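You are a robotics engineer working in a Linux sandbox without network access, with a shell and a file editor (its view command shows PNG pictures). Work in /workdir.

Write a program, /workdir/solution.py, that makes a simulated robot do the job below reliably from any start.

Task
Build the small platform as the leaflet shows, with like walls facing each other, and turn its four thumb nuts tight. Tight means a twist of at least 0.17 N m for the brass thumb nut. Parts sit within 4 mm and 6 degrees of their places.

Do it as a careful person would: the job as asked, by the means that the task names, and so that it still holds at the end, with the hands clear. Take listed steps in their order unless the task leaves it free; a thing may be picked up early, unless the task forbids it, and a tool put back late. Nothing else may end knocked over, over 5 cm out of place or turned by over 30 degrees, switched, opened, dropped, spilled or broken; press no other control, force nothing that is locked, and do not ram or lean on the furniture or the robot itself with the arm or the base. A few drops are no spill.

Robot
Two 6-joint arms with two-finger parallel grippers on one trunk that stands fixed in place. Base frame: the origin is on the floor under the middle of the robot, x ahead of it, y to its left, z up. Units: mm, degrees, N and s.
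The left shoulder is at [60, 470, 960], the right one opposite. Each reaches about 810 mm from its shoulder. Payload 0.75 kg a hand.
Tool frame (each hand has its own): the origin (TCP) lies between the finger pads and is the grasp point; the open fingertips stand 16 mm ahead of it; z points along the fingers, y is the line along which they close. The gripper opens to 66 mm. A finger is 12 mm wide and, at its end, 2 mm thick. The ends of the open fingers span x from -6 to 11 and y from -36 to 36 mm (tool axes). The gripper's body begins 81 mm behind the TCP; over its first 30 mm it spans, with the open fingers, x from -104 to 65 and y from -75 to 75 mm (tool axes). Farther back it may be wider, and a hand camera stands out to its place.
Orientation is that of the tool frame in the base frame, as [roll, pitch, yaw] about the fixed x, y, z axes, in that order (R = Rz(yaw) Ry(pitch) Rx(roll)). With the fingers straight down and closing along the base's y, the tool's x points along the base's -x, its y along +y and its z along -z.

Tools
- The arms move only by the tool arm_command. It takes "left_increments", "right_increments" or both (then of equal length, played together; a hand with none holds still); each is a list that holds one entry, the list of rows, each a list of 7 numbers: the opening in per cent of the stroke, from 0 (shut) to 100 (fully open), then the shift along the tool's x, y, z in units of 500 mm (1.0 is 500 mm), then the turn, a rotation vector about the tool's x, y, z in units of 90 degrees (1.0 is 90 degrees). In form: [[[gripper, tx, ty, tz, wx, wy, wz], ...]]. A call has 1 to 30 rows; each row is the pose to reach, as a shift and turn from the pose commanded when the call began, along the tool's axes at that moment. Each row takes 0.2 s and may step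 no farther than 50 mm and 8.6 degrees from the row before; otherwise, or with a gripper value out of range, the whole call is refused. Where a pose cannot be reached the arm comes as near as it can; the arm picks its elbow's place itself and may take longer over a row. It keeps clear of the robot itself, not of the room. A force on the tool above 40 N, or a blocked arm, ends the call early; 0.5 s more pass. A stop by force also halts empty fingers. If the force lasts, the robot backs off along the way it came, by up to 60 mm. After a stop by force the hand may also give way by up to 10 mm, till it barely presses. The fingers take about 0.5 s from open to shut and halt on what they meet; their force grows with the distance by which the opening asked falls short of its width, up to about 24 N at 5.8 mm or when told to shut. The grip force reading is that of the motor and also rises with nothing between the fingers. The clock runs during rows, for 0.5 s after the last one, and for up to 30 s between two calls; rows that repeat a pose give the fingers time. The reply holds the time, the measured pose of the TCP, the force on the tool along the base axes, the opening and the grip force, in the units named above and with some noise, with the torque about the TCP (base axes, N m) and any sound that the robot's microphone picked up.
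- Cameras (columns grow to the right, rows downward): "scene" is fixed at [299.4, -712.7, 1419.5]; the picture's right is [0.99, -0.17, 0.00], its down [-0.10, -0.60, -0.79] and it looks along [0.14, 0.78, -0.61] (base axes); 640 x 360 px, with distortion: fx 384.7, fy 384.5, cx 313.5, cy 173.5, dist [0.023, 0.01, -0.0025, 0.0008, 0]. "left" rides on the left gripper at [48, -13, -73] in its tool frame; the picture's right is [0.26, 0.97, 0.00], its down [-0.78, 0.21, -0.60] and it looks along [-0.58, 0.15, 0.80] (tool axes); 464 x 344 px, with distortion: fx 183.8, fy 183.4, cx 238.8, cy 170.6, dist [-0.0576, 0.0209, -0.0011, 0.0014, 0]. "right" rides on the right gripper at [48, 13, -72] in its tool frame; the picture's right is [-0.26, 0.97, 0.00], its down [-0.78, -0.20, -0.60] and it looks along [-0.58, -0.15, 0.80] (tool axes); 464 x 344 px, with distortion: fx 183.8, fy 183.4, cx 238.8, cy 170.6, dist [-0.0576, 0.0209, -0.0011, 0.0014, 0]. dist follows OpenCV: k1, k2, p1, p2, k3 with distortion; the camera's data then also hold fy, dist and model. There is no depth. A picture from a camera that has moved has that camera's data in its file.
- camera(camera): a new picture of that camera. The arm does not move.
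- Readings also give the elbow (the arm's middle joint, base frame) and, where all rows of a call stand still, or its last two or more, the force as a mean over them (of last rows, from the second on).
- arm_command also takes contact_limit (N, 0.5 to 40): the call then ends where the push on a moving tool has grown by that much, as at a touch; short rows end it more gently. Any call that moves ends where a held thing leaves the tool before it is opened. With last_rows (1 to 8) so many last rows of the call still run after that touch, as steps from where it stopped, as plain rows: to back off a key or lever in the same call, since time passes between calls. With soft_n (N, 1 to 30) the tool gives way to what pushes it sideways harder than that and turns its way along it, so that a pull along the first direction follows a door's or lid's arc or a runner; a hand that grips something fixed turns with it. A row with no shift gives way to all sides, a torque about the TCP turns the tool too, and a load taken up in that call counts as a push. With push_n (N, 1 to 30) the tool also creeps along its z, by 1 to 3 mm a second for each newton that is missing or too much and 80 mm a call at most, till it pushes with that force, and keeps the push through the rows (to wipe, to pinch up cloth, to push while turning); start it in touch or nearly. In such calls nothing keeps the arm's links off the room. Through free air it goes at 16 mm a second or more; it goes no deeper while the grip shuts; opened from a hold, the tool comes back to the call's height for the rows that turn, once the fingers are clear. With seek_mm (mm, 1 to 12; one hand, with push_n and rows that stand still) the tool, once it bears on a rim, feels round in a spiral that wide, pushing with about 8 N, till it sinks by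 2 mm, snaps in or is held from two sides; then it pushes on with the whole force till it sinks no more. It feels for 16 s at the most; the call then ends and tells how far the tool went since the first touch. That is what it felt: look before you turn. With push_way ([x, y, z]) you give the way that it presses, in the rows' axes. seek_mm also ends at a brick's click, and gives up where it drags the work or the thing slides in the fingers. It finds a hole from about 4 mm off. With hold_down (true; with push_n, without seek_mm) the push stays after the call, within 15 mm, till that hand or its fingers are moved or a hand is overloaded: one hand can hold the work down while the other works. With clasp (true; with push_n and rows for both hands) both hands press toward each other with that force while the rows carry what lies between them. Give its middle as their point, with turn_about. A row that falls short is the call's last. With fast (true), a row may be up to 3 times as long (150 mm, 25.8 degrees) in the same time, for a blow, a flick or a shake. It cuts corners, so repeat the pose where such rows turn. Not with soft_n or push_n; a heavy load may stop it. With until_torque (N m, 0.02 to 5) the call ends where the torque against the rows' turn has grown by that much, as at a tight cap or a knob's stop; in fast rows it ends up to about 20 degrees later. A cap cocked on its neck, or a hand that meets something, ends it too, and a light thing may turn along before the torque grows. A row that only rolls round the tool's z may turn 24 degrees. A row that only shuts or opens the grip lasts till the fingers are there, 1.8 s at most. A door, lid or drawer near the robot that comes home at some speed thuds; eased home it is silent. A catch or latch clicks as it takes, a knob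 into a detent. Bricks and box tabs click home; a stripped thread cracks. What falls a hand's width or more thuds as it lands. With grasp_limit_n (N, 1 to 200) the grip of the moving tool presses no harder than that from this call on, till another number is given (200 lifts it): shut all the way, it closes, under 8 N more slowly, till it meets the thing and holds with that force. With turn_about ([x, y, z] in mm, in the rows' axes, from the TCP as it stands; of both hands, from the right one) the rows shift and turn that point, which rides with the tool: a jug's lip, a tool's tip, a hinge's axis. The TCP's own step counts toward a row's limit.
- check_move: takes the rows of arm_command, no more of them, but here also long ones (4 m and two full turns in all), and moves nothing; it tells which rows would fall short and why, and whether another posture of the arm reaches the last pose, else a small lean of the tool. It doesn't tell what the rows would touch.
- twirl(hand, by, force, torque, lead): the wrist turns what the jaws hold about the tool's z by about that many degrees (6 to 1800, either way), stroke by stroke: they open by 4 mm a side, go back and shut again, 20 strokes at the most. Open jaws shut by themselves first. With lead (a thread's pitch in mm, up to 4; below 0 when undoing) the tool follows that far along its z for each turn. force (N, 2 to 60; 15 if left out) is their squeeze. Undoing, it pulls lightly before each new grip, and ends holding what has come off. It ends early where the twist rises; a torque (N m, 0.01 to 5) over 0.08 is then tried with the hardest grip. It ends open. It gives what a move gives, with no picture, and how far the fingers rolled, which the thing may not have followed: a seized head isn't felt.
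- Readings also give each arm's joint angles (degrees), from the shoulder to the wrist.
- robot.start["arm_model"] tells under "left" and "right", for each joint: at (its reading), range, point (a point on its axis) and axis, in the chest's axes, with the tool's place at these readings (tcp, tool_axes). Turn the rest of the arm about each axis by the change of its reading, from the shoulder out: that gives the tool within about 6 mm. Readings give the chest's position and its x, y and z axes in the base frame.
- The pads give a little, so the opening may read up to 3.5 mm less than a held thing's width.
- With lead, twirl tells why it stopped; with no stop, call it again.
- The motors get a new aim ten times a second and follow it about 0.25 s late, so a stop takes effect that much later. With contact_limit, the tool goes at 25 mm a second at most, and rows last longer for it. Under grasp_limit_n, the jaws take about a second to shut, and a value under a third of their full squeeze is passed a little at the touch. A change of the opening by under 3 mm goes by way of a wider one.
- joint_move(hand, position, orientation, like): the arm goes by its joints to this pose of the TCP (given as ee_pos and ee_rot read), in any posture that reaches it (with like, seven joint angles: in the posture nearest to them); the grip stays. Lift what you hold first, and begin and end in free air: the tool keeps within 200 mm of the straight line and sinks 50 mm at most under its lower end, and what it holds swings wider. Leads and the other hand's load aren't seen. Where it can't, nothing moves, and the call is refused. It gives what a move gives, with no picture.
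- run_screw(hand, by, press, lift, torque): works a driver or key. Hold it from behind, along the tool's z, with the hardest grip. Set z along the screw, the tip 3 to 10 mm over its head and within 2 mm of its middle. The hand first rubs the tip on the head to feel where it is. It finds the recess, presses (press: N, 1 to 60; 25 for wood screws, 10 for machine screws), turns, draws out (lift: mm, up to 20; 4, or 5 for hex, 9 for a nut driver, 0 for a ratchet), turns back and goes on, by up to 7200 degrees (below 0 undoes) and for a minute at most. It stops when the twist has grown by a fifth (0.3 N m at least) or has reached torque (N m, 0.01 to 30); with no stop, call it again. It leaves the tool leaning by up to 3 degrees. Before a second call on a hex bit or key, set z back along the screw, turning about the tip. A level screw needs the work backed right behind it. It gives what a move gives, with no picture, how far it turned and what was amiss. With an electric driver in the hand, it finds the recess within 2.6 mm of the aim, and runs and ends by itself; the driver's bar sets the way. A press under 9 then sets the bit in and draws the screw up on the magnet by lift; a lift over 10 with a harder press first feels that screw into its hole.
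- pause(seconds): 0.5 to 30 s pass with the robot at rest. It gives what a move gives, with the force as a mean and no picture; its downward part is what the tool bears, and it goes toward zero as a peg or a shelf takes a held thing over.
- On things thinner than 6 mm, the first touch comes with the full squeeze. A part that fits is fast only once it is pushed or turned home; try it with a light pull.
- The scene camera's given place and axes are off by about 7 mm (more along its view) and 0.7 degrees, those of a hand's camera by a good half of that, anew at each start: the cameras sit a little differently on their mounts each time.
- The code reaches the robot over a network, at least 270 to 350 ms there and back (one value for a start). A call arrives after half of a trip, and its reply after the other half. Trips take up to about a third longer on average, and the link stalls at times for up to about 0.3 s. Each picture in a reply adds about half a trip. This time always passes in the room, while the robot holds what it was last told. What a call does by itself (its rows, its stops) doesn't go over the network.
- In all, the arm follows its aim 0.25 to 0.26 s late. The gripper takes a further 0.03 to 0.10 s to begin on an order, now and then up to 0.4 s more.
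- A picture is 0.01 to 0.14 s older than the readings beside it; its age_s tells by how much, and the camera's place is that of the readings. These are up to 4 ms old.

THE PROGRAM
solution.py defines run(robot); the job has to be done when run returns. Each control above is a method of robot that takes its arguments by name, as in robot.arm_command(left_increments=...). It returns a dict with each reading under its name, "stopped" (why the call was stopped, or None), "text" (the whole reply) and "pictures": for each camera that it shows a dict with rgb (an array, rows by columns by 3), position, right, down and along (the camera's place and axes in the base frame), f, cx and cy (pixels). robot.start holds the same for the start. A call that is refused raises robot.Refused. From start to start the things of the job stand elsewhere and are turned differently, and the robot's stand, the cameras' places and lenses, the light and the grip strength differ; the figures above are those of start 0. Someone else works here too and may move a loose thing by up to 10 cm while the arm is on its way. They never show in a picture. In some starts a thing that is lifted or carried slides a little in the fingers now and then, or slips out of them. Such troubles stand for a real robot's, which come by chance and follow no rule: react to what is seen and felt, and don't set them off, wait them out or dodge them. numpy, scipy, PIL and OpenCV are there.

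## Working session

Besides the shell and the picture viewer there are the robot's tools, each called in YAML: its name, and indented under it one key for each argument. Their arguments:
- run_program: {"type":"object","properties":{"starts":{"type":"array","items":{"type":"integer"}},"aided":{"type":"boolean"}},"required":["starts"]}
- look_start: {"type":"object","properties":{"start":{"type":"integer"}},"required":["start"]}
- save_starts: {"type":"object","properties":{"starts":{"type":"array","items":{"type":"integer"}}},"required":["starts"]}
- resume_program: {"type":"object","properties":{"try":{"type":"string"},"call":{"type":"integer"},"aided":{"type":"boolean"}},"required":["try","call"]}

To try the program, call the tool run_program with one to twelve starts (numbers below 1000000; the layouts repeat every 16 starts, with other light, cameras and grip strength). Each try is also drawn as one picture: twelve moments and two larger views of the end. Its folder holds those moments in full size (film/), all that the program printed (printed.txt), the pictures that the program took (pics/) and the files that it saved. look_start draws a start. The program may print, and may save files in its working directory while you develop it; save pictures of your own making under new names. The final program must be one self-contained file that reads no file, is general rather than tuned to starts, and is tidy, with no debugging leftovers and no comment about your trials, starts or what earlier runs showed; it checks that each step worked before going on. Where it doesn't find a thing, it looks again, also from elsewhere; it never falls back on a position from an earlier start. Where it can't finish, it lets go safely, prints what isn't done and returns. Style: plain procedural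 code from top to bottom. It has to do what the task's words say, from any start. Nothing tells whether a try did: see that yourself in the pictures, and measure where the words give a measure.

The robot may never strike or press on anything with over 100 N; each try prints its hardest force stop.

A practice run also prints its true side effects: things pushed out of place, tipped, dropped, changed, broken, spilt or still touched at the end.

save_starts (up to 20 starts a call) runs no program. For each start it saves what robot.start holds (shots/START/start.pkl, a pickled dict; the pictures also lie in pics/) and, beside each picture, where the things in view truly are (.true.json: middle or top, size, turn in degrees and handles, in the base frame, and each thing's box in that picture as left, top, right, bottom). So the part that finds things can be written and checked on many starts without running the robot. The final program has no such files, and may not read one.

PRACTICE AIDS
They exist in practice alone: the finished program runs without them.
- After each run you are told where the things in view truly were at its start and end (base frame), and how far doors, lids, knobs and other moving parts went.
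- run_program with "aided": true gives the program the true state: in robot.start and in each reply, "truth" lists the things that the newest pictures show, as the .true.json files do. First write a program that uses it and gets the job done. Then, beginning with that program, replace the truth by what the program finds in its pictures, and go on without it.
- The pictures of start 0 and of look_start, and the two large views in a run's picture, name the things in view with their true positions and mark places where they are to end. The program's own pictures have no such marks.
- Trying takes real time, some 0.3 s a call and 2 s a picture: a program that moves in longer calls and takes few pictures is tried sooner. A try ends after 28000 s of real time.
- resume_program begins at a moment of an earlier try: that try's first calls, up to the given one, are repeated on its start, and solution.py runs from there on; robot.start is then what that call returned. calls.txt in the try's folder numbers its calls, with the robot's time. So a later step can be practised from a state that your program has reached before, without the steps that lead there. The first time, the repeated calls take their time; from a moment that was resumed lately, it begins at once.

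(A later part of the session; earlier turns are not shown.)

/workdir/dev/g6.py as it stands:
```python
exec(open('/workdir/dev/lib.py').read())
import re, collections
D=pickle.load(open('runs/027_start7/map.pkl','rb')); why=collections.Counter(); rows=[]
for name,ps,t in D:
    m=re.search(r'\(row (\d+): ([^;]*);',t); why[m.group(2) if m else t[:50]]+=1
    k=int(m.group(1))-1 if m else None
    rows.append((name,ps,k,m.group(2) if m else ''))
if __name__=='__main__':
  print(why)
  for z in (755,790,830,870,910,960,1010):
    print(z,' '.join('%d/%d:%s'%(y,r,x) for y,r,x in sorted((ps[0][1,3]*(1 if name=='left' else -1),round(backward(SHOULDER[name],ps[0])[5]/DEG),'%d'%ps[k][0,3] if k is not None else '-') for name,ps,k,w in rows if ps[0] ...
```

```bash
cd /workdir && cat src/p9* src/p4*
```

```text
# ---------------------------------------------------------------- turning the nuts

TIGHT, WELL_TIGHT = 0.17, 0.23
ROLL_LIMIT = 158 * DEG


def roll_and_feel(arm, angle):
    """Rolls the hand clockwise, seen from above, and returns the torque against it."""
    roll_by(arm, angle)
    return -arm["torque"] @ forward(arm["shoulder"], arm["q"])[:3, 2]


def grip_nut(arm, nut, roll, ahead):
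    """Rolls the open hand back and shuts it on the nut, that far ahead of the roll axis; returns the nut's height
    over the plate."""
    roll_by(arm, roll - arm["aim"][5])
    shot = take_shot(arm)
    search([shot], nut, [Z * 0], lattice((4, 4, 1), 1), [])
    support = refine([shot], nut, [1.5, 1.5, 1.5, 0, 0, 0], (2, 1.2, 0.8), [])
    height = nut["T"][2, 3] - TABLE - PLATE_TOP
    log("  nut", round(support, 2), nut["T"][:3, 3], true_place(nut), round(lean_of(tool_at(arm)) / DEG, 1))
    if support < 0.5:
        snap(shot, [nut], [])
        raise Trouble("the nut is not where it was")
    nut["seat"] = flat(*nut["seat"][:2, 3], z=np.clip(PLATE_TOP + height, PLATE_TOP, THREAD_TOP))
    tips = np.r_[nut["T"][:2, 3], TABLE + PLATE_TOP + np.clip(height + 2, 4.5, 8)]
    nudge_to(arm, hand_on(arm, tips, [ahead, 0, FINGERTIP], roll + arm["offsets"][5]), 1.6)
    open_to(arm, 0)
    if arm["gap"] < 20:
        raise Trouble("the nut is not between the fingers")
    return height


def run_down(arm, nut, drag):
    """Spins the nut down in long strokes, the last ones by steps, until it bears on the plate."""
    for _ in range(16):
        if grip_nut(arm, nut, -ROLL_LIMIT, 1) > 2.6:
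            twist = roll_and_feel(arm, ROLL_LIMIT - arm["aim"][5]) - drag
            log("  spin", round(twist, 2), arm["gap"], arm["force"])
        else:
            twist = 0
            while twist < 0.11 and arm["aim"][5] < ROLL_LIMIT - 10 * DEG:
                twist = roll_and_feel(arm, 17 * DEG) - drag
                log("  step", round(twist, 2), arm["gap"], arm["force"])
        open_to(arm, 36)
        if twist >= 0.11:
            return
    raise Trouble("a nut does not run down")


def tighten(world, nut):
    """Runs a nut down and tightens it in short strokes, in which the fingers stay on it even when they slip."""
    arm = nearest_free_arm(world, nut["T"][:3, 3])
    over = hand_on(arm, middle_of(nut), [1, 0, 12])
    arm["opening"] = 44
    travel(world, arm, raised(arm, over, 45))
    sight_base(world, take_shot(arm))
    drag = np.mean([roll_and_feel(arm, 6 * DEG) for _ in range(8)])
    log("tighten", arm["name"], "drag", drag)
    move(arm, hand_on(arm, middle_of(nut), [1, 0, 13], tool_roll(arm)), 6)
    run_down(arm, nut, drag)
    peaks = []
    while sum(peak > WELL_TIGHT for peak in peaks) < 2 and sum(peak > 0.14 for peak in peaks) < 7 and len(peaks) < 30:
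        height = grip_nut(arm, nut, (-20 + 11 * len(peaks) % 30) * DEG, 3)
        twists = [roll_and_feel(arm, 5 * DEG) - drag for _ in range(7)]
        log("  twists", np.array(twists), arm["gap"], arm["force"])
        peaks.append(np.mean(sorted(twists)[-2:]))
        open_to(arm, 36)
    move(arm, raised(arm, tool_at(arm), 50), 10)
    if height > 2.5 or sorted(peaks)[-2] < TIGHT + 0.01:
        raise Trouble("a nut does not come tight")
    nut["seat"] = nut["bound for"] = flat(*nut["seat"][:2, 3], z=PLATE_TOP)
    inspect(world, arm, nut)
    nut["twist"] = sorted(peaks)[-2]


def tool_roll(arm):
    return arm["q"][5] + arm["offsets"][5]


# ---------------------------------------------------------------- the job

STEPS = [("post", None), ("panel", "white"), ("panel", "black"), ("plate", None), ("nut", None)]


def open_seats(world, kind, colour):
    """The seats that a step has yet to fill. The plate's windows line up along the white walls, so these go to the
    pair of sides that suits the plate."""
    if kind not in ("panel", "plate"):
        return free_seats(world, kind)
    places, T = wrist_places(world, "plate", SEATS["plate"]), world["base"]["T"]
    white = min(white_pairs(world), key=lambda each: awkwardness([places[each]], in_plan(T[:3, 3]), yaw_of(T)))
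    pair = white if colour == "white" else 1 - white
    return free_seats(world, kind, [SEATS["plate"][white]] if kind == "plate" else SEATS["panel"][2 * pair:2 * pair + 2])


def advance(world):
    """Does the next piece of work: clears the base's way, draws the base, seats a part or tightens a nut."""
    steps = [(kind, colour) for kind, colour in STEPS if open_seats(world, kind, colour)]
    way, track = plan_pull(world)
    if shift_one(world, hindrances(world, track), track):
        return
    if way:
        pull(world, way, track[-1]["T"])
    elif steps:
        kind, colour = steps[0]
        parts = [part for part in loose(world, kind) if part.get("colour") == colour]
        pairs = match(world, parts, open_seats(world, kind, colour))
        log("plan", kind, [round(pair["cost"], 1) for pair in pairs])
        if pairs and pairs[0]["arm"]:
            pick(world, pairs[0]["arm"], pairs[0]["part"], pairs[0]["from"], pairs[0]["grasp"])
            seat_part(world, pairs[0]["arm"], pairs[0]["seat"])
        elif not shift_one(world, pairs):
            raise Trouble(f"no {kind} is to be had for the next step")
    else:
        tighten(world, next(nut for nut in seated(world, "nut") if "twist" not in nut))


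# ---------------------------------------------------------------- after a setback

def resting_place(world, arm):
    """Where the held part came from or, if the hand cannot set it back there, another free spot."""
    part = arm["held"]
    spots, costs = free_spots(world, part, [arm], [])
    for place in [part["home"]] + [T for spot in spots[np.argsort(costs)[:12]] for T in alike(part["kind"], spot)]:
        tool = holding(arm, place, 2)
        if (reachable(arm, tool) and reachable(arm, shifted(tool, Z * 30))
                and hand_room(world, arm, tool, arm["gap"], obstacles(world, part)) > 0):
            return place
    return part["home"]


def free_hands(world):
    """Sets down what a hand still holds, if need be by touch alone, and takes both hands clear."""
    for arm in sorted(world["arms"], key=lambda each: tool_at(each)[2, 3]):
        with suppress(Trouble):
            if has_hold(arm):
                put_down(world, arm, resting_place(world, arm))
        with suppress(Trouble):
            if has_hold(arm):
                tool = holding(arm, resting_place(world, arm))
                travel(world, arm, raised(arm, tool, 50))
                lower(arm, tool)
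                let_go(arm)
        if arm["held"]:
            arm["held"]["T"], arm["held"] = arm["held"]["home"], None
        open_to(arm, arm["opening"] or arm["gap"] + 14)
        park(world, arm)


def follow_rack(world, shots):
    """Seeks the rack farther afield, by the panels that are left in it."""
    for rack in of_kind(world, "rack"):
        panels = [panel for panel in loose(world, "panel") if distance_in_plan(middle_of(panel), rack) == 0]
        edges = [moved_edges(panel["edges"], inverse(rack["T"]) @ panel["T"]) for panel in panels]
        group = new_thing("rack", rack["T"], edges=np.vstack(edges + [EDGES["rack"][:0]]))
        if pin_down(shots, group, 130, 45 * DEG, all_but(world, rack, *panels)) > FAIR_FIT:
            for thing in panels + [rack]:
                thing["T"] = thing["home"] = group["T"] @ inverse(rack["T"]) @ thing["T"]


def is_there(world, shots, part):
    """Seeks a loose part in the seat it was bound for, where it was last seen and where it was picked up."""
    places = [part["T"], part.get("home", part["T"])]
    if "bound for" in part:
        seat = part.pop("bound for")
        if sits_in(world, shots, part, seat):
            return True
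        places.append(part["T"])
    support = best_pose(world, shots, part, places, 12, 12)
    log("again", part["kind"], round(support, 2), P(part["T"]), true_place(part))
    if support < FAIR_FIT:
        part["T"] = places[1]
    return support > FAIR_FIT


def look_again(world):
    """Checks where everything is, and seeks what is no longer there."""
    shots = locate_base(world, nearest_free_arm(world, world["base"]["T"][:3, 3]))
    for arm in world["arms"]:
        shots += look_over(world, arm, OVERVIEW)
    gone = [part for kind in SEATS for part in loose(world, kind) if not is_there(world, shots, part)]
    world["things"] = all_but(world, *[part for part in gone if part["kind"] != "panel"])
    if any(part["kind"] == "panel" for part in gone):
        follow_rack(world, shots)
    known = list(world["things"])
    take_stock(world, shots)
    for nut in [thing for thing in all_but(world, *known) if thing["kind"] == "nut"]:
        examine(world, nut)


# ---------------------------------------------------------------- from start to end

def undone(world):
    """How many things of each sort are still to do."""
    counts = {f"{kind}s to set": count - len(seated(world, kind))
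              for kind, count in (("post", 4), ("panel", 4), ("plate", 1), ("nut", 4))}
    counts["nuts to tighten"] = 4 - sum("twist" in nut for nut in seated(world, "nut"))
    return {what: count for what, count in counts.items() if count}


def run(robot):
    work(robot, {"arms": [], "things": [], "surveyed": False})


def work(robot, world):
    setbacks = []
    while undone(world) and setbacks.count(undone(world)) < 5:
        try:
            free_hands(world)
            if not world["surveyed"]:
                survey(world, robot)
            elif setbacks:
                look_again(world)
            while undone(world):
                checkpoint(world, "go")
                advance(world)
        except Trouble as trouble:
            log("TROUBLE", trouble)
            print(f"Setback: {trouble}.")
            setbacks.append(undone(world))
    with suppress(Trouble):
        free_hands(world)
    if undone(world):
        print("Not done:", ", ".join(f"{what}: {count}" for what, count in undone(world).items()))
    else:
        print("Done. Twist on the nuts, N m:", ", ".join(f"{nut['twist']:.2f}" for nut in seated(world, "nut")))
# ---------------------------------------------------------------- finding things

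CELL = 4.0
GRID = np.stack(np.meshgrid(np.arange(150, 900, CELL), np.arange(-660, 660, CELL), TABLE, indexing="ij"), -1)[:, :, 0]


def seen_from_above(shots, cue, heights):
    """A map over the table of how much what stands at these heights shows a cue: a colour, or edges that run
    in a direction."""
    total, weight = 0, 0.02 if isinstance(cue, str) else 2 * len(heights)
    for shot in shots:
        for height in heights:
            seen = np.float32(apply(inverse(shot["T"]), GRID + Z * height))
            pixels = to_pixels(shot, seen)
            nearness = sample(shot["free"], pixels) * 400 ** 2 / np.sum(seen ** 2, 2)
            if isinstance(cue, str):
                total += nearness * sample(shot["colours"][cue], pixels)
            else:
                along = to_pixels(shot, seen + np.float32(cue @ shot["T"][:3, :3])) - pixels
                total += nearness * 10 * edge_clarity(shot, pixels, along)
            weight += nearness
    return total / weight


def likely_places(plan, half_x, half_y, yaws, count):
    """Scores and poses at which a rectangle stands out best from its surroundings in a map."""
    rim = np.interp(min(half_x, half_y), [12, 16], [10, 24])
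    span = int((np.hypot(half_x, half_y) + rim) / CELL)
    cells = lattice((span, span, 0), 1).reshape(2 * span + 1, -1, 3) * CELL
    scores = []
    for yaw in yaws:
        outside = np.max(abs(cells @ turn(Z, yaw))[..., :2] - [half_x, half_y], 2)
        inner, outer = outside < 0, (outside > 2) & (outside < rim)
        scores.append(cv2.filter2D(plan, -1, inner / inner.sum() - outer / outer.sum()))
    best, places = np.max(scores, 0), []
    for _ in range(count):
        cell = np.unravel_index(np.argmax(best), best.shape)
        places.append((best[cell], flat(*GRID[cell][:2], yaws[np.argmax([score[cell] for score in scores])])))
        best[np.linalg.norm(GRID - GRID[cell], axis=2) < min(half_x, half_y) + 12] = -2
    return places


def likely_stripes(shots, half_x, half_y, height, count):
    """Scores and poses at which a rectangle at this height is fullest of edges along its length."""
    places = []
    for yaw in np.arange(0, 180, 15) * DEG:
        places += likely_places(seen_from_above(shots, turn(Z, yaw) @ X, [height]), half_x, half_y, [yaw], count)
    return sorted(places, key=lambda place: -place[0])[:count]


def nut_poses(T):
    """The ways in which a nut may rest at a place, upright first."""
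    return [T, T @ upside_down("nut")] + [T @ flat(0, 0, yaw * DEG, 0) @ on_its_side("nut") for yaw in range(0, 360, 30)]


def hints(shots, kind):
    """Where things of a kind may stand or lie, likeliest first: poses to try, and how far off in mm and degrees
    these may be."""
    if kind == "plate":
        for _, T in likely_places(seen_from_above(shots, "red", [20]), 80, 80, np.arange(0, 90, 3) * DEG, 1):
            yield [T @ flat(0, 0, yaw * DEG, z) for yaw in (0, 90) for z in (SIZE["rest"][2], 0)], 12, 3
    elif kind == "rack":
        for _, T in likely_stripes(shots, 60, 63, 103, 4):
            yield [T], 48, 12
    elif kind == "post":
        for _, T in likely_places(seen_from_above(shots, Z, [15, 40, 65, 90]), 16, 16, [0], 20):
            yield [T], 14, 45
        for _, T in likely_stripes(shots, 50, 16, 25, 40):
            yield [T @ on_its_side(kind)], 14, 12
    else:
        for _, T in likely_places(seen_from_above(shots, "brass", [12]), 11, 11, [0], 12):
            yield nut_poses(T), 6, 15


def refine(shots, thing, spread, widths, others):
    """Fits a thing's pose, free by spread along and about the room's axes; returns its edges' share of support."""
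    start, loose = thing["T"], np.flatnonzero(spread)

    def place(x):
        thing["T"] = twisted(start, np.eye(6)[:, loose] @ x, Z * thing["size"][2] / 2)

    return share(fit([(shot, thing) for shot in shots], place, np.array(spread)[loose], widths, others))


def best_shots(shots, thing, others, count):
    """The pictures that show the most of a thing, and the largest."""
    worth = [len(seen_edges(shot, thing, others)[0]) / np.linalg.norm(shot["T"][:3, 3] - middle_of(thing))
             for shot in shots]
    return [shots[k] for k in np.argsort(worth)[::-1][:count] if worth[k] > 0]


def pin_down(shots, thing, reach, yaw_range, others):
    """Seeks a resting thing near its present pose; returns its edges' share of support."""
    others = [other for other in others if other is not thing]
    shots = best_shots(shots, thing, others, 5)
    if not shots:
        return 0.0
    yaw_step = 2.5 / np.linalg.norm((apply(thing["T"], box_corners(thing)) - middle_of(thing))[:, :2], axis=1).max()
    shifts = lattice((reach, reach, 0), 1.5 if reach < 50 else 3)
    search(shots, thing, lattice((0, 0, yaw_range), yaw_step), shifts, others)
    return refine(shots, thing, [3, 3, 0, 0, 0, yaw_step * (yaw_range > 0)], (1.5, 1.0, 0.7), others)


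# ---------------------------------------------------------------- calibration

def calibrate_mount(arm, shots):
    """Finds the camera's place on the hand from where it sees the fingers."""
    shifts = []
    for shot in shots:
        tool = shot["fingers"]["T"]
        search([shot], shot["fingers"], [Z * 0], lattice((16, 16, 16), 2) @ tool[:3, :3].T, [])
        shifts.append((inverse(tool) @ shot["fingers"]["T"])[:3, 3])
    mount = shifted(arm["mount"], -np.median(shifts, 0))

    def place(twist):
        arm["mount"] = twisted(mount, twist, inverse(mount)[:3, 3])
        for each in shots:
            place_shot(each)

    tally = fit([(shot, shot["fingers"]) for shot in shots], place, np.repeat([5, DEG], 3), (4, 3, 2, 1.2, 0.8), [])
    for shot in shots:
        mask_fingers(shot)
    return share(tally)


def all_unknowns(arms, shots, things):
    """The place function and the spread for a fit of the arms' errors together with things on the table."""
    arm_spread = np.r_[np.array([1.5, 0.5, 0.5, 4, 4, 4, 0.5, 0.5]) * DEG, 6, 6, 3, 1, 1, 1, np.full(3, 0.5 * DEG)]
    before, poses = [dict(arm) for arm in arms], [thing["T"] for thing in things]

    def place(x):
        of_arms, of_things = np.split(x, [len(arm_spread) * len(arms)])
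        for arm, old, v in zip(arms, before, of_arms.reshape(len(arms), -1)):
            arm.update(offsets=old["offsets"] + v[:6], tilt=from_rotvec(np.r_[v[6:8], 0]) @ old["tilt"],
                       shoulder=old["shoulder"] + v[8:11], mount=twisted(old["mount"], v[11:]))
        for thing, T, v in zip(things, poses, of_things.reshape(-1, 3)):
            thing["T"] = twisted(T, np.r_[v[:2], 0, 0, 0, v[2]])
        for shot in shots:
            place_shot(shot)

    return place, np.r_[np.tile(arm_spread, len(arms)), np.tile([30, 30, 10 * DEG], len(things))]


def base_sightings(shots):
    """The pictures that show a grey square of the base's size, each with the square's pose."""
    sightings = []
    for shot in shots:
        plan = seen_from_above([shot], "grey", [BASE_TOP - 3])
        (score, T), = likely_places(plan, 91, 91, np.arange(0, 90, 6) * DEG, 1)
        if score > 1.2:
            sightings.append((shot, T))
    return sightings


def middlemost(poses):
    return min(poses, key=lambda T: sum(np.linalg.norm(T[:3, 3] - other[:3, 3]) for other in poses))


def calibrate_roughly(arms, shots, base):
    """Sets the arms' errors so that all pictures show the grey square in one place."""
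    sightings = base_sightings(shots)
    corners = CORNERS * 60 + Z * (BASE_TOP - 3)
    marks = []
    for shot, T in sightings:
        yaw = yaw_of(base["T"]) + wrap(yaw_of(T) - yaw_of(base["T"]), 90 * DEG)
        marks.append((shot, project(shot, apply(flat(*T[:2, 3], yaw), corners))))
    place, spread = all_unknowns(arms, shots, [base])

    def misses(u):
        place(u * spread)
        return np.concatenate([u] + [(project(shot, apply(base["T"], corners)) - at).ravel() / 4 for shot, at in marks])

    place(spread * least_squares(misses, np.zeros(len(spread)), loss="soft_l1", max_nfev=15).x)


def calibrate_finely(arms, shots, things, others, widths):
    pairs = [(shot, thing) for shot in shots for thing in things if len(seen_edges(shot, thing, others)[0]) > 25]
    fingers = [(shot, shot["fingers"]) for shot in shots]
    return fit(pairs + fingers, *all_unknowns(arms, shots, things), widths, others)[:len(pairs)]
```

```bash
cd /workdir && cat src/p3*; cat dev/dbg.py; cat dev/x20.py; cat dev/g7.py; cat dev/c1.py
```

```text
# ---------------------------------------------------------------- edge models
# A model is a table of edge points: place, direction, the normals of the two faces that meet there,
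# and, for the outline of a round bar, its signed radius (the place is then on the axis).

def straight_edge(a, b, face1, face2, count, radius=0.0, trim=0.0):
    a, b = np.array(a, float), np.array(b, float)
    along = trim + (1 - 2 * trim) * (np.arange(count)[:, None] + 0.5) / count
    return np.hstack([a + along * (b - a), np.tile(np.r_[unit(b - a), face1, face2, radius], (count, 1))])


def round_bar(a, b, radius, count):
    return np.vstack([straight_edge(a, b, Z, Z, count, side * radius) for side in (1, -1)])


def round_edge(centre, radius, count, face, outer=False, undercut=0.0):
    angles = np.arange(count) * 2 * np.pi / count
    out, faces = np.c_[np.cos(angles), np.sin(angles), np.zeros(count)], np.tile(face, (count, 1))
    sides = unit(out - undercut * Z) if outer else faces
    return np.hstack([centre + radius * out, np.cross(Z, out), sides, faces, np.zeros((count, 1))])


def square_edge(centre, half_x, half_y, counts, face, outer=False):
    corners = centre + CORNERS * [half_x, half_y, 0]
    return np.vstack([straight_edge(corners[k], corners[(k + 1) % 4], out if outer else face, face, counts[k % 2])
                      for k, out in enumerate([Y, -X, -Y, X])])


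def block_edges(kind, counts):
    half_x, half_y, height = SIZE[kind]
    uprights = [straight_edge(c * [half_x, half_y, 0], c * [half_x, half_y, 0] + Z * height, c * X, c * Y, counts[2])
                for c in CORNERS]
    return np.vstack([square_edge(Z * height, half_x, half_y, counts, Z, True),
                      square_edge(Z * 0, half_x, half_y, counts, -Z, True)] + uprights)


def moved_edges(edges, T):
    return np.hstack([apply(T, edges[:, :3]), (edges[:, 3:12].reshape(-1, 3) @ T[:3, :3].T).reshape(-1, 9), edges[:, 12:]])


def fourfold(parts):
    return np.vstack([moved_edges(np.vstack(parts), flat(0, 0, k * 90 * DEG, 0)) for k in range(4)])


def post_edges():
    half, slot, floor = 12.4, 3.5, 6.5
    side = [straight_edge([half, half, 0], [half, half, 100], X, Y, 16)]
    side += [straight_edge([half, s * slot, 0], [half, s * slot, 100], X, X, 8) for s in (1, -1)]
    for z, face in ((0, -Z), (100, Z)):
        side.append(straight_edge([floor, -slot, z], [floor, slot, z], face, face, 1))
        for s in (1, -1):
            side.append(straight_edge([half, s * slot, z], [half, s * half, z], X, face, 3, trim=0.1))
            side.append(straight_edge([half, s * slot, z], [floor, s * slot, z], face, face, 1))
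    return np.vstack([fourfold(side), round_edge(Z * 100, 3.6, 8, Z), round_edge(Z * 0, 3.6, 8, -Z)])


def finger_edges(gap):
    edges = []
    for s in (1, -1):
        far_tip, near_tip, far_root, back_tip, back_root = (np.array(
            [[-1.96, 0, 15.9], [8.06, 0, 15.9], [-26.88, 6.98, -55], [8.06, 2.34, 15.9], [17.1, 20.6, -27.5]])
            + Y * gap / 2) * [1, s, 1]
        edges += [straight_edge(far_tip, far_root, -s * Y, -s * Y, 24, trim=0.03),
                  straight_edge(far_tip, near_tip, -s * Y, -s * Y, 4, trim=0.15),
                  straight_edge(back_tip, back_root, X, X, 16, trim=0.05)]
    return np.vstack(edges)


ROD = np.array([ROD_AT, ROD_AT, 0])
EDGES = {
    "base": np.vstack([block_edges("base", (24, 24, 1)),
                       fourfold([square_edge(ROD + Z * BASE_TOP, 13.4, 13.4, (3, 3), Z),
                                 round_bar(ROD + Z * 16, ROD + Z * 110, 3, 14),
                                 round_bar(ROD + Z * 112, ROD + Z * 126, 3, 6)])]),
    "post": post_edges(),
    "panel": block_edges("panel", (24, 4, 16)),
    "plate": np.vstack([block_edges("plate", (24, 24, 1)), fourfold([round_edge(ROD + Z * 6, 4.3, 10, Z)])]
                       + [square_edge(np.array([0, y, 6]), 20, 12, (7, 5), Z) for y in (26, -26)]),
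    "nut": np.vstack([round_edge(Z * 16, 12.1, 24, Z, True), round_edge(Z * 16, 3.35, 10, Z),
                      round_bar(Z * 4.6, Z * 16, 12.1, 4), round_edge(Z * 4.6, 12.1, 24, -Z, True),
                      round_edge(Z * 0, 9, 18, -Z, True, 0.8), round_edge(Z * 0, 3.35, 10, -Z)]),
}
# The hand's camera sees a held panel edge-on, and only its top corners show how deep it sits.
HELD_EDGES = dict(EDGES, panel=np.vstack(
    [block_edges("panel", (24, 4, 12))]
    + [straight_edge([x, -2.5, 95], [x, 2.5, 95], Z, X * np.sign(x), 8, trim=0.1) for x in (60, -60)]
    + [straight_edge([x, y, 95], [x * 0.6, y, 95], Z, Y * np.sign(y), 6) for x in (60, -60) for y in (2.5, -2.5)]
    + [straight_edge([x, y, 95], [x, y, 75], X * np.sign(x), Y * np.sign(y), 4) for x in (60, -60) for y in (2.5, -2.5)]))
RACK_SLOTS = [pose(np.eye(3), [0, y, 8]) for y in (-60, -20, 20, 60)]
EDGES["rack"] = np.vstack([square_edge(slot[:3, 3] + Z * 95, 60, 2.5, (16, 1), Z) for slot in RACK_SLOTS]
                          + [straight_edge(slot[:3, 3] + [x, 0, 65], slot[:3, 3] + [x, 0, 95], Z, Z, 6)
                             for slot in RACK_SLOTS for x in (60, -60)])
# A finger as two convex pieces, with y counted from its pad.
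FINGER_PIECES = [
    np.array([[-2, 0, 16], [8, 0, 16], [-2, 2.4, 16], [8, 2.4, 16],
              [-23, 5.8, -43], [20.3, 5.8, -43], [-23, 27, -43], [20.3, 27, -43]]),
    np.array([[x, y, z] for x, z in ((-23, -42), (20, -40), (26, -45), (29, -52), (26, -62), (24, -85), (-24, -85),
                                     (-28, -58)) for y in (6, 33)])]


def new_thing(kind, T, **more):
    return {"kind": kind, "T": T, "edges": EDGES.get(kind), "size": SIZE.get(kind), "seat": None, **more}


def upside_down(kind):
    return pose(turn(Y, np.pi), Z * SIZE[kind][2])


def on_its_side(kind):
    """The pose of a part that lies with its top towards -x."""
    return pose(turn(Y, -90 * DEG), [SIZE[kind][2] / 2, 0, SIZE[kind][0]])


def middle_of(thing):
    return apply(thing["T"], Z * thing["size"][2] / 2)


def box_corners(thing):
    floor = CORNERS * thing["size"]
    return np.vstack([floor, floor + Z * thing["size"][2]])


# ---------------------------------------------------------------- pictures

def to_pixels(shot, points):
    """Pixels of points given in the camera's frame."""
    side = np.hypot(points[..., 0], points[..., 1])
    depth = np.maximum(points[..., 2], side / 3 + 1e-6)
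    x, y = points[..., 0] / depth, points[..., 1] / depth
    k1, k2, p1, p2, k3 = shot["dist"]
    r = x * x + y * y
    gain = 1 + r * (k1 + r * (k2 + r * k3))
    bent = np.stack([x * gain + 2 * p1 * x * y + p2 * (r + 2 * x * x),
                     y * gain + p1 * (r + 2 * y * y) + 2 * p2 * x * y], -1)
    return bent * shot["focal"] + shot["centre"]


def project(shot, points):
    return to_pixels(shot, apply(inverse(shot["T"]), points))


def sample(image, pixels, *layers):
    """The image's values at the nearest pixels; beyond its border, the border's."""
    cols = np.clip(np.rint(pixels[..., 0]), 0, image.shape[1] - 1).astype(np.intp)
    rows = np.clip(np.rint(pixels[..., 1]), 0, image.shape[0] - 1).astype(np.intp)
    return image[(rows, cols) + layers]


def place_shot(shot):
    """Sets a picture's camera pose from its arm's calibration."""
    shot["fingers"]["T"] = tool_at(shot["arm"], shot["q"])
    shot["T"] = shot["fingers"]["T"] @ shot["arm"]["mount"]


def mask_fingers(shot):
    """Notes which pixels show the room and not the hand's own fingers."""
    free = np.zeros(shot["rgb"].shape[:2], np.uint8)
    free[1:-25, 1:-1] = 1
    for side in (1, -1):
        for piece in FINGER_PIECES:
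            corners = apply(inverse(shot["arm"]["mount"]), (piece + Y * shot["gap"] / 2) * [1, side, 1])
            points = np.linspace(corners[:, None], corners[None], 12).reshape(-1, 3)
            pixels = to_pixels(shot, points[points[:, 2] > 0.5 * np.hypot(points[:, 0], points[:, 1])])
            if len(pixels) > 2:
                cv2.fillConvexPoly(free, cv2.convexHull(np.rint(pixels).astype(np.int32)), 0)
    shot["free"] = cv2.erode(free, np.ones((5, 5), np.uint8)) > 0


def ramp(value, low, high):
    return np.clip((value - low) / (high - low), 0, 1)


def colour_maps(rgb):
    """How much each pixel looks like each material, from -1 (the wooden table) to 1."""
    red, green, blue = np.log(cv2.GaussianBlur(rgb.astype(np.float32), (0, 0), 0.7) + 4).transpose(2, 0, 1)
    warmth, yellow = red - blue, green - blue
    lit = ramp(green, 3.2, 3.6)
    plate = ramp(red - green, 0.6, 0.9)
    wood = ramp(warmth, 0.25, 0.5) * (1 - plate) * lit
    usual = np.median(yellow[wood > 0.9]) if np.sum(wood > 0.9) > 500 else 0.55
    maps = {"grey": (1 - wood - plate) * lit - wood, "red": 2 * plate - 1,
            "brass": 2 * ramp(yellow - usual, 0.15, 0.35) * (1 - plate) - 1,
            "dull": 2 * np.maximum(ramp(yellow / usual, 0.85, 0.55), 1 - lit) - 1}
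    return {name: np.float16(values) for name, values in maps.items()}


def edge_maps(channels):
    """For eight directions, how clear an edge running that way lies at or next to each pixel."""
    dx, dy = (cv2.Sobel(channels, -1, *order) / 8 for order in ((1, 0), (0, 1)))
    xx, xy, yy = (np.sum(a * b, 2) / (channels[..., 0] + 0.08) ** 2 for a, b in ((dx, dx), (dx, dy), (dy, dy)))
    maps = []
    for angle in np.arange(8) * np.pi / 8:
        across = xx * np.sin(angle) ** 2 - xy * np.sin(2 * angle) + yy * np.cos(angle) ** 2
        clear = (across / (xx + yy + 1e-9)) ** 3 * across / (across + 0.12 ** 2)
        maps.append(cv2.GaussianBlur(np.uint8(255 * np.clip(clear, 0, 1)), (0, 0), 0.8))
    return np.stack(maps, -1)


def new_shot(arm, picture):
    rgb = np.asarray(picture["rgb"])
    light = (rgb.astype(np.float32) / 128) ** 2.2  # blur is even in linear light, so edges are located there
    channels = light @ np.array([[0.33, 1.5, 0], [0.34, -1.5, 1.5], [0.33, 0, -1.5]], np.float32)
    channels = cv2.GaussianBlur(channels, (0, 0), 0.6)
    shot = {"arm": arm, "q": arm["q"].copy(), "gap": arm["gap"], "rgb": rgb, "dist": np.array(picture["dist"]),
            "focal": np.array([picture["f"], picture["fy"]]), "centre": np.array([picture["cx"], picture["cy"]]),
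            "channels": channels, "edge maps": edge_maps(channels), "colours": colour_maps(rgb),
            "fingers": new_thing("fingers", None, edges=finger_edges(arm["gap"]))}
    place_shot(shot)
    mask_fingers(shot)
    return shot


def take_shot(arm):
    return new_shot(arm, arm["robot"].camera(camera=arm["name"])["pictures"][arm["name"]])


# ---------------------------------------------------------------- fitting models to pictures

def hidden(eye, points, things):
    """Which points lie behind or inside one of the things, seen from the eye."""
    result = np.zeros(len(points), bool)
    for thing in things:
        R = thing["T"][:3, :3]
        half = np.array(thing["size"]) * ([0.75, 0.75, 0.5] if thing["kind"] == "nut" else [1, 1, 0.5]) - 0.7
        start, way = (eye - middle_of(thing)) @ R, (points - eye) @ R + 1e-9
        a, b = (-half - start) / way, (half - start) / way
        enter, leave = np.minimum(a, b).max(1), np.maximum(a, b).min(1)
        result |= (enter < leave) & (enter < 1) & (leave > 0)
    return result


def seen_edges(shot, thing, others):
    """Places and directions, in the thing's frame, of its edge points that the picture should show."""
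    edges, eye = thing["edges"], shot["T"][:3, 3]
    view, way, radius = apply(inverse(thing["T"]), eye) - edges[:, :3], edges[:, 3:6], edges[:, 12:]
    across = view - way * np.sum(view * way, 1, keepdims=True)
    near = np.minimum(abs(radius) / (np.linalg.norm(across, axis=1, keepdims=True) + 1e-6), 1)
    across, view = unit(across), unit(view)
    points = edges[:, :3] + radius * np.sqrt(1 - near ** 2) * np.cross(way, across) + abs(radius) * near * across
    facing = np.maximum(np.sum(view * edges[:, 6:9], 1), np.sum(view * edges[:, 9:12], 1))
    keep = np.where(radius[:, 0] != 0, near[:, 0] < 0.7, facing > 0.06)
    placed = apply(thing["T"], points)
    if thing is not shot["fingers"]:
        keep &= sample(shot["free"], project(shot, placed))
    if keep.any():
        keep[keep] = ~hidden(eye, placed[keep], others)
    return points[keep], way[keep]


def edges_across(shot, pixels, along, width):
    """Offsets and strengths of the picture's edges on short lines across the model's edges."""
    normals = along[:, ::-1] * [1, -1]
    offsets = np.arange(-int(5 * width) - 4, int(5 * width) + 5) * 0.5
    lines = pixels[:, None] + offsets[None, :, None] * normals[:, None]
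    profile = sum(cv2.remap(shot["channels"], (lines + k * along[:, None]).astype(np.float32), None,
                            cv2.INTER_CUBIC, borderMode=cv2.BORDER_REPLICATE) for k in (-1, 0, 1)) / 3
    slope = np.linalg.norm(profile[:, 2:] - profile[:, :-2], axis=2)
    before, here, after = slope[:, :-2], slope[:, 1:-1], slope[:, 2:]
    found = offsets[2:-2] + np.clip(0.25 * (after - before) / np.maximum(2 * here - before - after, 1e-6), -0.25, 0.25)
    contrast = here / (profile[:, 2:-2, 0] + 0.08)
    strength = contrast ** 2 / (contrast ** 2 + 0.1 ** 2) * np.sqrt(np.minimum(contrast / 0.5, 1))
    return normals, found, strength * ((here >= before) & (here > after))


def fit(pairs, place, spread, widths, others):
    """Adjusts parameters until the models' edges lie on the pictures' edges.

    pairs lists (shot, thing); place(x) sets their poses from the parameters, which are expected within
    spread of zero; widths are the search widths in pixels, round by round. Returns for each pair how many
    edge points found support and how many were in view.
    """
    def relative(u):
        place(u * spread)
        return np.array([(inverse(shot["T"]) @ thing["T"])[:3].ravel() for shot, thing in pairs])

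    u = np.zeros(len(spread))
    for width in widths:
        nudged = np.array([relative(u + step) for step in np.eye(len(u)) * 1e-3])
        now = relative(u)
        slopes, found, strength, owner = [], [], [], []
        for k, (shot, thing) in enumerate(pairs):
            points, ways = seen_edges(shot, thing, others)
            if not len(points):
                continue
            M = now[k].reshape(3, 4)
            seen = apply(M, points)
            pixels = to_pixels(shot, seen)
            along = unit(to_pixels(shot, seen + 0.1 * ways @ M[:, :3].T) - pixels)
            normals, offsets, strengths = edges_across(shot, pixels, along, width)
            pull = np.sum((to_pixels(shot, seen[:, None] + 0.01 * np.eye(3)) - pixels[:, None]) * normals[:, None], 2)
            lever = (pull[:, :, None] * np.c_[points, np.ones(len(points))][:, None]).reshape(-1, 12)
            slopes.append(lever @ (nudged[:, k] - now[k]).T * 1e5)
            found.append(offsets)
            strength.append(strengths)
            owner += [k] * len(points)
        if not owner:
            return np.zeros((len(pairs), 2))
        J, found, strength, change = np.vstack(slopes), np.vstack(found), np.vstack(strength), np.zeros(len(u))
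        for _ in range(6):
            weights = strength * np.exp(-0.5 * ((found - (J @ change)[:, None]) / width) ** 2)
            total = weights.sum(1)
            support = total / (total + 0.25)
            weighted = J.T * (support / (4 * width ** 2))
            change = np.linalg.solve(weighted @ J + np.eye(len(u)),
                                     weighted @ ((weights * found).sum(1) / (total + 1e-9)) - u)
        u += change
    place(u * spread)
    return np.c_[np.bincount(owner, support * 1.25, len(pairs)), np.bincount(owner, minlength=len(pairs))]


def share(tally):
    """The share of edge points with support; low where hardly any were in view."""
    return tally[:, 0].sum() / max(tally[:, 1].sum(), 20)


def edge_clarity(shot, pixels, along):
    """How clear an edge runs through each of these pixels in its direction, from 0 to 1."""
    directions = np.rint(np.arctan2(along[..., 1], along[..., 0]) * 8 / np.pi).astype(int) % 8
    return sample(shot["edge maps"], pixels, directions) / np.float32(255)


def search(shots, thing, turns, shifts, others):
    """Gives a thing the one of these turns and shifts at which its edges match the pictures best; in doubt, the least."""
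    start, results = thing["T"], []
    reluctance = 0.03 * np.linalg.norm(shifts, axis=1) / (abs(shifts).max() + 1)
    for rotvec in turns:
        thing["T"] = twisted(start, np.r_[0, 0, 0, rotvec], Z * thing["size"][2] / 2)
        total, count = np.zeros(len(shifts)), 15
        for shot in shots:
            points, ways = seen_edges(shot, thing, others)
            stride = 1 + len(points) // 120
            M = inverse(shot["T"]) @ thing["T"]
            seen = apply(M, points[::stride])
            along = to_pixels(shot, seen + 0.1 * ways[::stride] @ M[:3, :3].T) - to_pixels(shot, seen)
            pixels = to_pixels(shot, np.float32(seen + (shifts @ shot["T"][:3, :3])[:, None]))
            free = sample(shot["free"], pixels) | (thing is shot["fingers"])
            total += np.where(free, edge_clarity(shot, pixels, along), 0.15).sum(1)
            count += len(seen)
        scores = total / count - reluctance
        results.append((scores.max(), shifted(thing["T"], shifts[np.argmax(scores)])))
    thing["T"] = max(results, key=lambda result: result[0])[1]


def lattice(reach, step):
    """Points step apart that fill a box with these half sides."""
    axes = [np.arange(-int(half / step), int(half / step) + 1) * step for half in reach]
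    return np.stack(np.meshgrid(*axes, indexing="ij"), -1).reshape(-1, 3)


# ---- dev hooks
import pickle, time, traceback, sys
np.set_printoptions(precision=2,suppress=True,linewidth=220)
class Spy:
    def __init__(s,robot):
        s.r=robot; s.start=robot.start; s.Refused=robot.Refused; s.n=0; s.t=robot.start.get('t',0); s.last={k:v for k,v in robot.start.items() if k not in('pictures','truth')}
        s.f=open('log.pkl','wb'); s.txt=open('log.txt','w'); s.truth=robot.start.get('truth',[]); s.truths=[s.truth]; s.tag=None
    def __getattr__(s,name):
        def f(**kw):
            r=getattr(s.r,name)(**kw); s.n+=1
            if 't' in r: s.t=r['t']; s.last={k:v for k,v in r.items() if k not in('pictures','truth')}
            if name=='camera' and 'truth' in r: s.truth=r['truth']; s.truths.append(s.truth)
            if r.get('stopped'): log('STOPPED',name,r['stopped'])
            for l in r['text'].split('\n'):
                if not l.startswith(('left','right','chest','t:','taken','stops so far')): log('TEXT',l)
            rr=dict(r); rr['pictures']={c:{k:v for k,v in p.items() if k!='rgb'} for c,p in r.get('pictures',{}).items()}
            pickle.dump(dict(n=s.n,name=name,kw=kw,r=rr,tag=s.tag),s.f); s.f.flush()
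            return r
        return f
SPY=[]
def log(*a):
    if SPY: print('[%d %.0fs]'%(SPY[0].n,SPY[0].t),*a,file=SPY[0].txt,flush=True)
    else: print(*a)
def P(T): return '%s rv%s'%(T[:3,3].round(1),(to_rotvec(T)/DEG).round(1))
def draw(shot,things,others=None,sc=2,gam=.7):
    im=(255*(shot['rgb'][...,::-1]/255.)**gam).astype(np.uint8)
    im=cv2.resize(im,None,fx=sc,fy=sc,interpolation=cv2.INTER_CUBIC)
    for c in cv2.findContours(shot['free'].astype(np.uint8),cv2.RETR_LIST,cv2.CHAIN_APPROX_SIMPLE)[0]: cv2.polylines(im,[(c*sc).astype(np.int32)],True,(255,100,0))
    for t in things:
        if t['edges'] is None: continue
        p,_=seen_edges(shot,t,things if others is None else others)
        for u in project(shot,apply(t['T'],p)): cv2.circle(im,tuple(int(x) for x in((u+.5)*sc-.5)*16),12 if sc>1.2 else 6,(0,255,0),-1,16,4)
    return im
main=run
def run(robot):
    SPY.append(Spy(robot)); t0=time.process_time()
    try: main(SPY[0])
    except Exception:
        log(traceback.format_exc()); print('CRASH',traceback.format_exc().strip().split('\n')[-1])
    log('END cpu %.0f'%(time.process_time()-t0))
def checkpoint(world,name):
    w=dict(world); w['arms']=[{k:v for k,v in a.items() if k!='robot'} for a in world['arms']]
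    w['things']=world['things']; pickle.dump(w,open('ck_%04d_%s.pkl'%(SPY[0].n,name),'wb')); log('CHECKPOINT',name)
def restore(robot,blob):
    w=pickle.loads(blob); w.setdefault('pulls',1); w['surveyed']=True
    for a in w['arms']: a['robot']=robot; a.setdefault('barred',[])
    for t in w['things']: t['edges']=EDGES.get(t['kind']); t['size']=SIZE.get(t['kind'])
    return w
def new_world_dev(robot):
    world={'arms':[new_arm(robot,n) for n in('left','right')],'things':[],'far edge':np.full(GRID.shape[1],900.)}
    for a in world['arms']: relax(a)
    return world
def snap(shot,things,others):
    if SPY:
        snap.k=getattr(snap,'k',0)+1
        cv2.imwrite('snap_%04d_%03d.jpg'%(SPY[0].n,snap.k),draw(shot,things,[o for o in others if not(len(things)==1 and o is things[0])]))
def truth_of(robot,name):
    robot.camera(camera='scene'); return [(t['centre'],t['yaw'],t['tilt']) for t in robot.truth if name in t['name']]
def resumed(robot):
    w=restore(robot,BLOB); return w
def true_place(thing):
    if not SPY: return ''
    key={'post':'post','panel':'wall','plate':'top plate','nut':'nut','base':'platform base'}[thing['kind']]
    c=[t for t in SPY[0].truth if key in t['name']]
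    if not c: return 'T?'
    m=middle_of(thing); t=min(c,key=lambda t:np.linalg.norm(m-t['centre'])); d=m-t['centre']
    return 'T(%.1f %.1f %.1f y%d t%d)'%(d[0],d[1],d[2] if key!='platform base' else 0,t['yaw'],t['tilt'])
# recovery practice with self-made drops
def attempt(world,name,f):
    log('=====',name)
    try: f()
    except Trouble as e: log('TROUBLE',e)
def tidy(world):
    for _ in range(3):
        try:
            free_hands(world); look_again(world); log('missing',missing(world)); checkpoint(world,'go')
            for _ in range(4):
                bad=[p for k in('post','nut') for p in loose(world,k) if toppled(p)]
                if not bad: return log('ALL UPRIGHT',[(t['name'][-4:],t['tilt']) for t in truth_all(world) if t['tilt']>5 and 'leaf' not in t['name']])
                if not shift_one(world,[dict(part=bad[0],users=[])]): return log('NO PLAN',P(bad[0]['T']))
        except Trouble as e: log('TROUBLE in tidy',e)
def truth_all(world):
    SPY[0].camera(camera='scene'); return SPY[0].truth
def take(world,kind,tilt=None,part=None):
    o=[(c,k,a,p,T,n) for k,p in enumerate([part] if part else loose(world,kind)) for a in world['arms'] for n,(c,T) in ways_to_pick(world,a,p).items()
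       if tilt is None or np.allclose(GRASPS[kind][n]['T'][:3,:3],pointing(0,tilt*DEG))]
    c,k,a,p,T,n=min(o,key=lambda x:x[0]); pick(world,a,p,T,n); p['shifts']=0; return a,p,n
def spot_for(world,a,p,n,posture):
    spots,costs=free_spots(world,p,[a],[])
    o=[(costs[k]+c,T) for k in np.argsort(costs)[:12] for c,T in ways(world,a,p,spots[k]@posture,[n],25).values()]
    if not o: raise Trouble('no spot')
    return min(o,key=lambda x:x[0])[1]
def drop(world,kind,height,angle,way):
    a,p,n=take(world,kind,0); T=spot_for(world,a,p,n,np.eye(4))
    travel(world,a,twisted(holding(a,T,height),np.r_[0,0,0,turn(Z,way)@X*angle*DEG])); open_to(a,50); open_to(a,0)
def upend(world):
    a,p,n=take(world,'nut',45); put_down(world,a,spot_for(world,a,p,n,flat(0,0,np.pi,0)@on_its_side('nut')))
    a,p,n=take(world,'nut',135,p); put_down(world,a,spot_for(world,a,p,n,upside_down('nut'))); world['things']=all_but(world,p)
def plate_off(world):
    a,p,n=take(world,'plate'); open_to(a,44); open_to(a,0)
def main(robot):
    world={"arms": [], "things": [], "surveyed": False}; survey(world,robot)
    rng=np.random.default_rng(int(world['base']['T'][0,3]*100))
    for _ in range(2):
        attempt(world,'panel back',lambda:take(world,'panel',None,loose(world,'panel')[rng.integers(1,3)])); free_hands(world)
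    attempt(world,'drop post',lambda:drop(world,'post',40,30,rng.uniform(0,6.3))); tidy(world)
    attempt(world,'drop nut',lambda:drop(world,'nut',60,35,rng.uniform(0,6.3))); tidy(world)
    attempt(world,'upend nut',lambda:upend(world)); tidy(world)
    attempt(world,'plate off',lambda:plate_off(world)); tidy(world)
    attempt(world,'plate back',lambda:take(world,'plate')); free_hands(world)
__name__='x'
exec(open('/workdir/dev/g6.py').read())
def balls_of(name,T,gap=66):
    finger = FINGER_BALLS + [0, gap / 2, 0, 0]
    balls = np.vstack([finger, finger * [1, -1, 1, 1], BODY_BALLS]); balls[:, :3] = apply(T, balls[:, :3]); return balls
far=lambda n,T:np.linalg.norm((T[:3,3]-SHOULDER[n])[:2])>190
B=[(n,shifted(ps[k],X*5)) for n,ps,k,w in rows if 'body' in w and k>0 and far(n,ps[k])]
F=[(n,ps[-1]) for n,ps,k,w in rows if k is None and far(n,ps[-1])]
for gap in (66,40):
  bb=np.array([balls_of(*b,gap) for b in B]); ff=np.array([balls_of(*b,gap) for b in F])
  def dist(b,p): return np.min(np.hypot(np.maximum(b[...,0]-p[0],0),np.maximum(b[...,2]-p[1],0))-b[...,3],1)-p[2]
  r=least_squares(lambda p:np.r_[dist(bb,p),np.minimum(dist(ff,p),0)],[160,810,25],loss='soft_l1',f_scale=5,bounds=([0,0,10],[300,1000,200])); print(r.x,r.cost)
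  d=dist(bb,r.x); print(np.percentile(d,[0,5,25,50,75,95,100]),np.sort(dist(ff,r.x))[:8])
  for k in np.argsort(-abs(d))[:5]:
    n,T=B[k]; print(round(d[k]),n,T[:3,3].round(),'wrist',apply(T,-Z*HAND).round(),(backward(SHOULDER[n],T)/DEG).round())
# kinematic dry run of the planner on the true layouts
exec(open('/workdir/dev/lib.py').read())
NOISE=float(os.environ.get('NOISE',0)); rng=np.random.default_rng(int(os.environ.get('SEED',0)))
def true_world(st):
    truth={}
    for f in glob.glob(f'/workdir/shots/{st}/**/*.true.json',recursive=True):
        d=json.load(open(f)); d=d['things'] if isinstance(d,dict) else d
        for t in d: truth[t['name'],tuple(t['centre'])]=t
    rb=Fake(); rb.start=pickle.load(open(f'/workdir/shots/{st}/start.pkl','rb'))
    w={'arms':[new_arm(rb,n) for n in('left','right')],'things':[],'pulls':0,'far edge':np.full(GRID.shape[1],900.)}
    for t in truth.values():
        n=t['name']; x,y,z=t['centre']; a=t['yaw']*DEG
        if 'base' in n: w['base']=new_thing('base',flat(x,y,a)); w['things']+=[w['base']]+[new_thing("rod",None,seat=pose(np.eye(3),c*ROD_AT)) for c in CORNERS]
        elif 'post' in n: w['things'].append(new_thing('post',flat(x,y,a)))
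        elif 'nut' in n: w['things'].append(new_thing('nut',flat(x,y,0)))
        elif 'wall' in n: w['things'].append(new_thing('panel',flat(x,y,a,748),colour=n.split()[0]))
        elif 'rack' in n: w['things'].append(new_thing('rack',flat(x,y,a+90*DEG)))
        elif 'top plate' in n: w['things']+=[new_thing('plate',flat(x,y,a+90*DEG,756)),new_thing('rest',flat(x,y,a+90*DEG))]
    put_base(w,w['base']['T'])
    for a in w['arms']: a['shoulder']+=float(os.environ.get('BACK',0))*np.array([-.8,-.6*a['side'],0])
    w['near edge']=np.full(GRID.shape[1],min(340,min(t['T'][0,3] for t in w['things'])-45))
    return w
def dry(w,verbose=False):
    g=globals(); out=[]
    g['log']=(lambda *a:print('    ',*a)) if verbose else (lambda *a:None)
    def pick(world,arm,part,T,n): arm['part']=part; arm['n']=n; arm['from']=T
    def tl(arm): return round(lean_of(GRASPS[arm['part']['kind']][arm['n']]['T'])/DEG)
    def put_down(world,arm,T): out.append('shift %s%s%d(%d,%d>%d,%d)'%(arm['part']['kind'][0],arm['name'][0].upper(),tl(arm),*arm['from'][:2,3],*T[:2,3])); arm['part']['T']=T
    def seat_part(world,arm,seat): out.append('%s%s%d'%(arm['part']['kind'][:2],arm['name'][0].upper(),tl(arm))); arm['part']['seat']=seat; put_base(world,world['base']['T'])
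    def pull(world,way,goal): out.append('PULL%s>(%d,%d,%d)'%([int(np.linalg.norm(d)) for d in np.diff(way,axis=0)],*goal[:2,3],wrap(yaw_of(goal),90*DEG)/DEG)); put_base(world,twisted(goal,NOISE*np.r_[rng.normal(size=2)*2,0,0,0,rng.normal()*min(4,np.linalg.norm(np.diff(way,axis=0),axis=1).sum()/30)*DEG],apply(inverse(goal),way[-1]))); world['pulls']+=1
    def tighten(world,nut):
        arm=nearest_free_arm(world,nut['T'][:3,3]); out.append('t%d'%round(lean_of(hand_on(arm,middle_of(nut),[1,0,12]))/DEG)); nut['twist']=.25
    g.update(pick=pick,put_down=put_down,seat_part=seat_part,pull=pull,tighten=tighten)
    try:
        for _ in range(60):
            if not undone(w): break
            advance(w)
        else: out.append('LOOP')
    except Trouble as e: out.append('TROUBLE %s'%e)
    return ' '.join(out)
if __name__=='__main__':
    for st in sys.argv[1:]:
        t=time.time(); print(st,dry(true_world(st),len(sys.argv)==2),'%.0fs'%(time.time()-t),flush=True)
```

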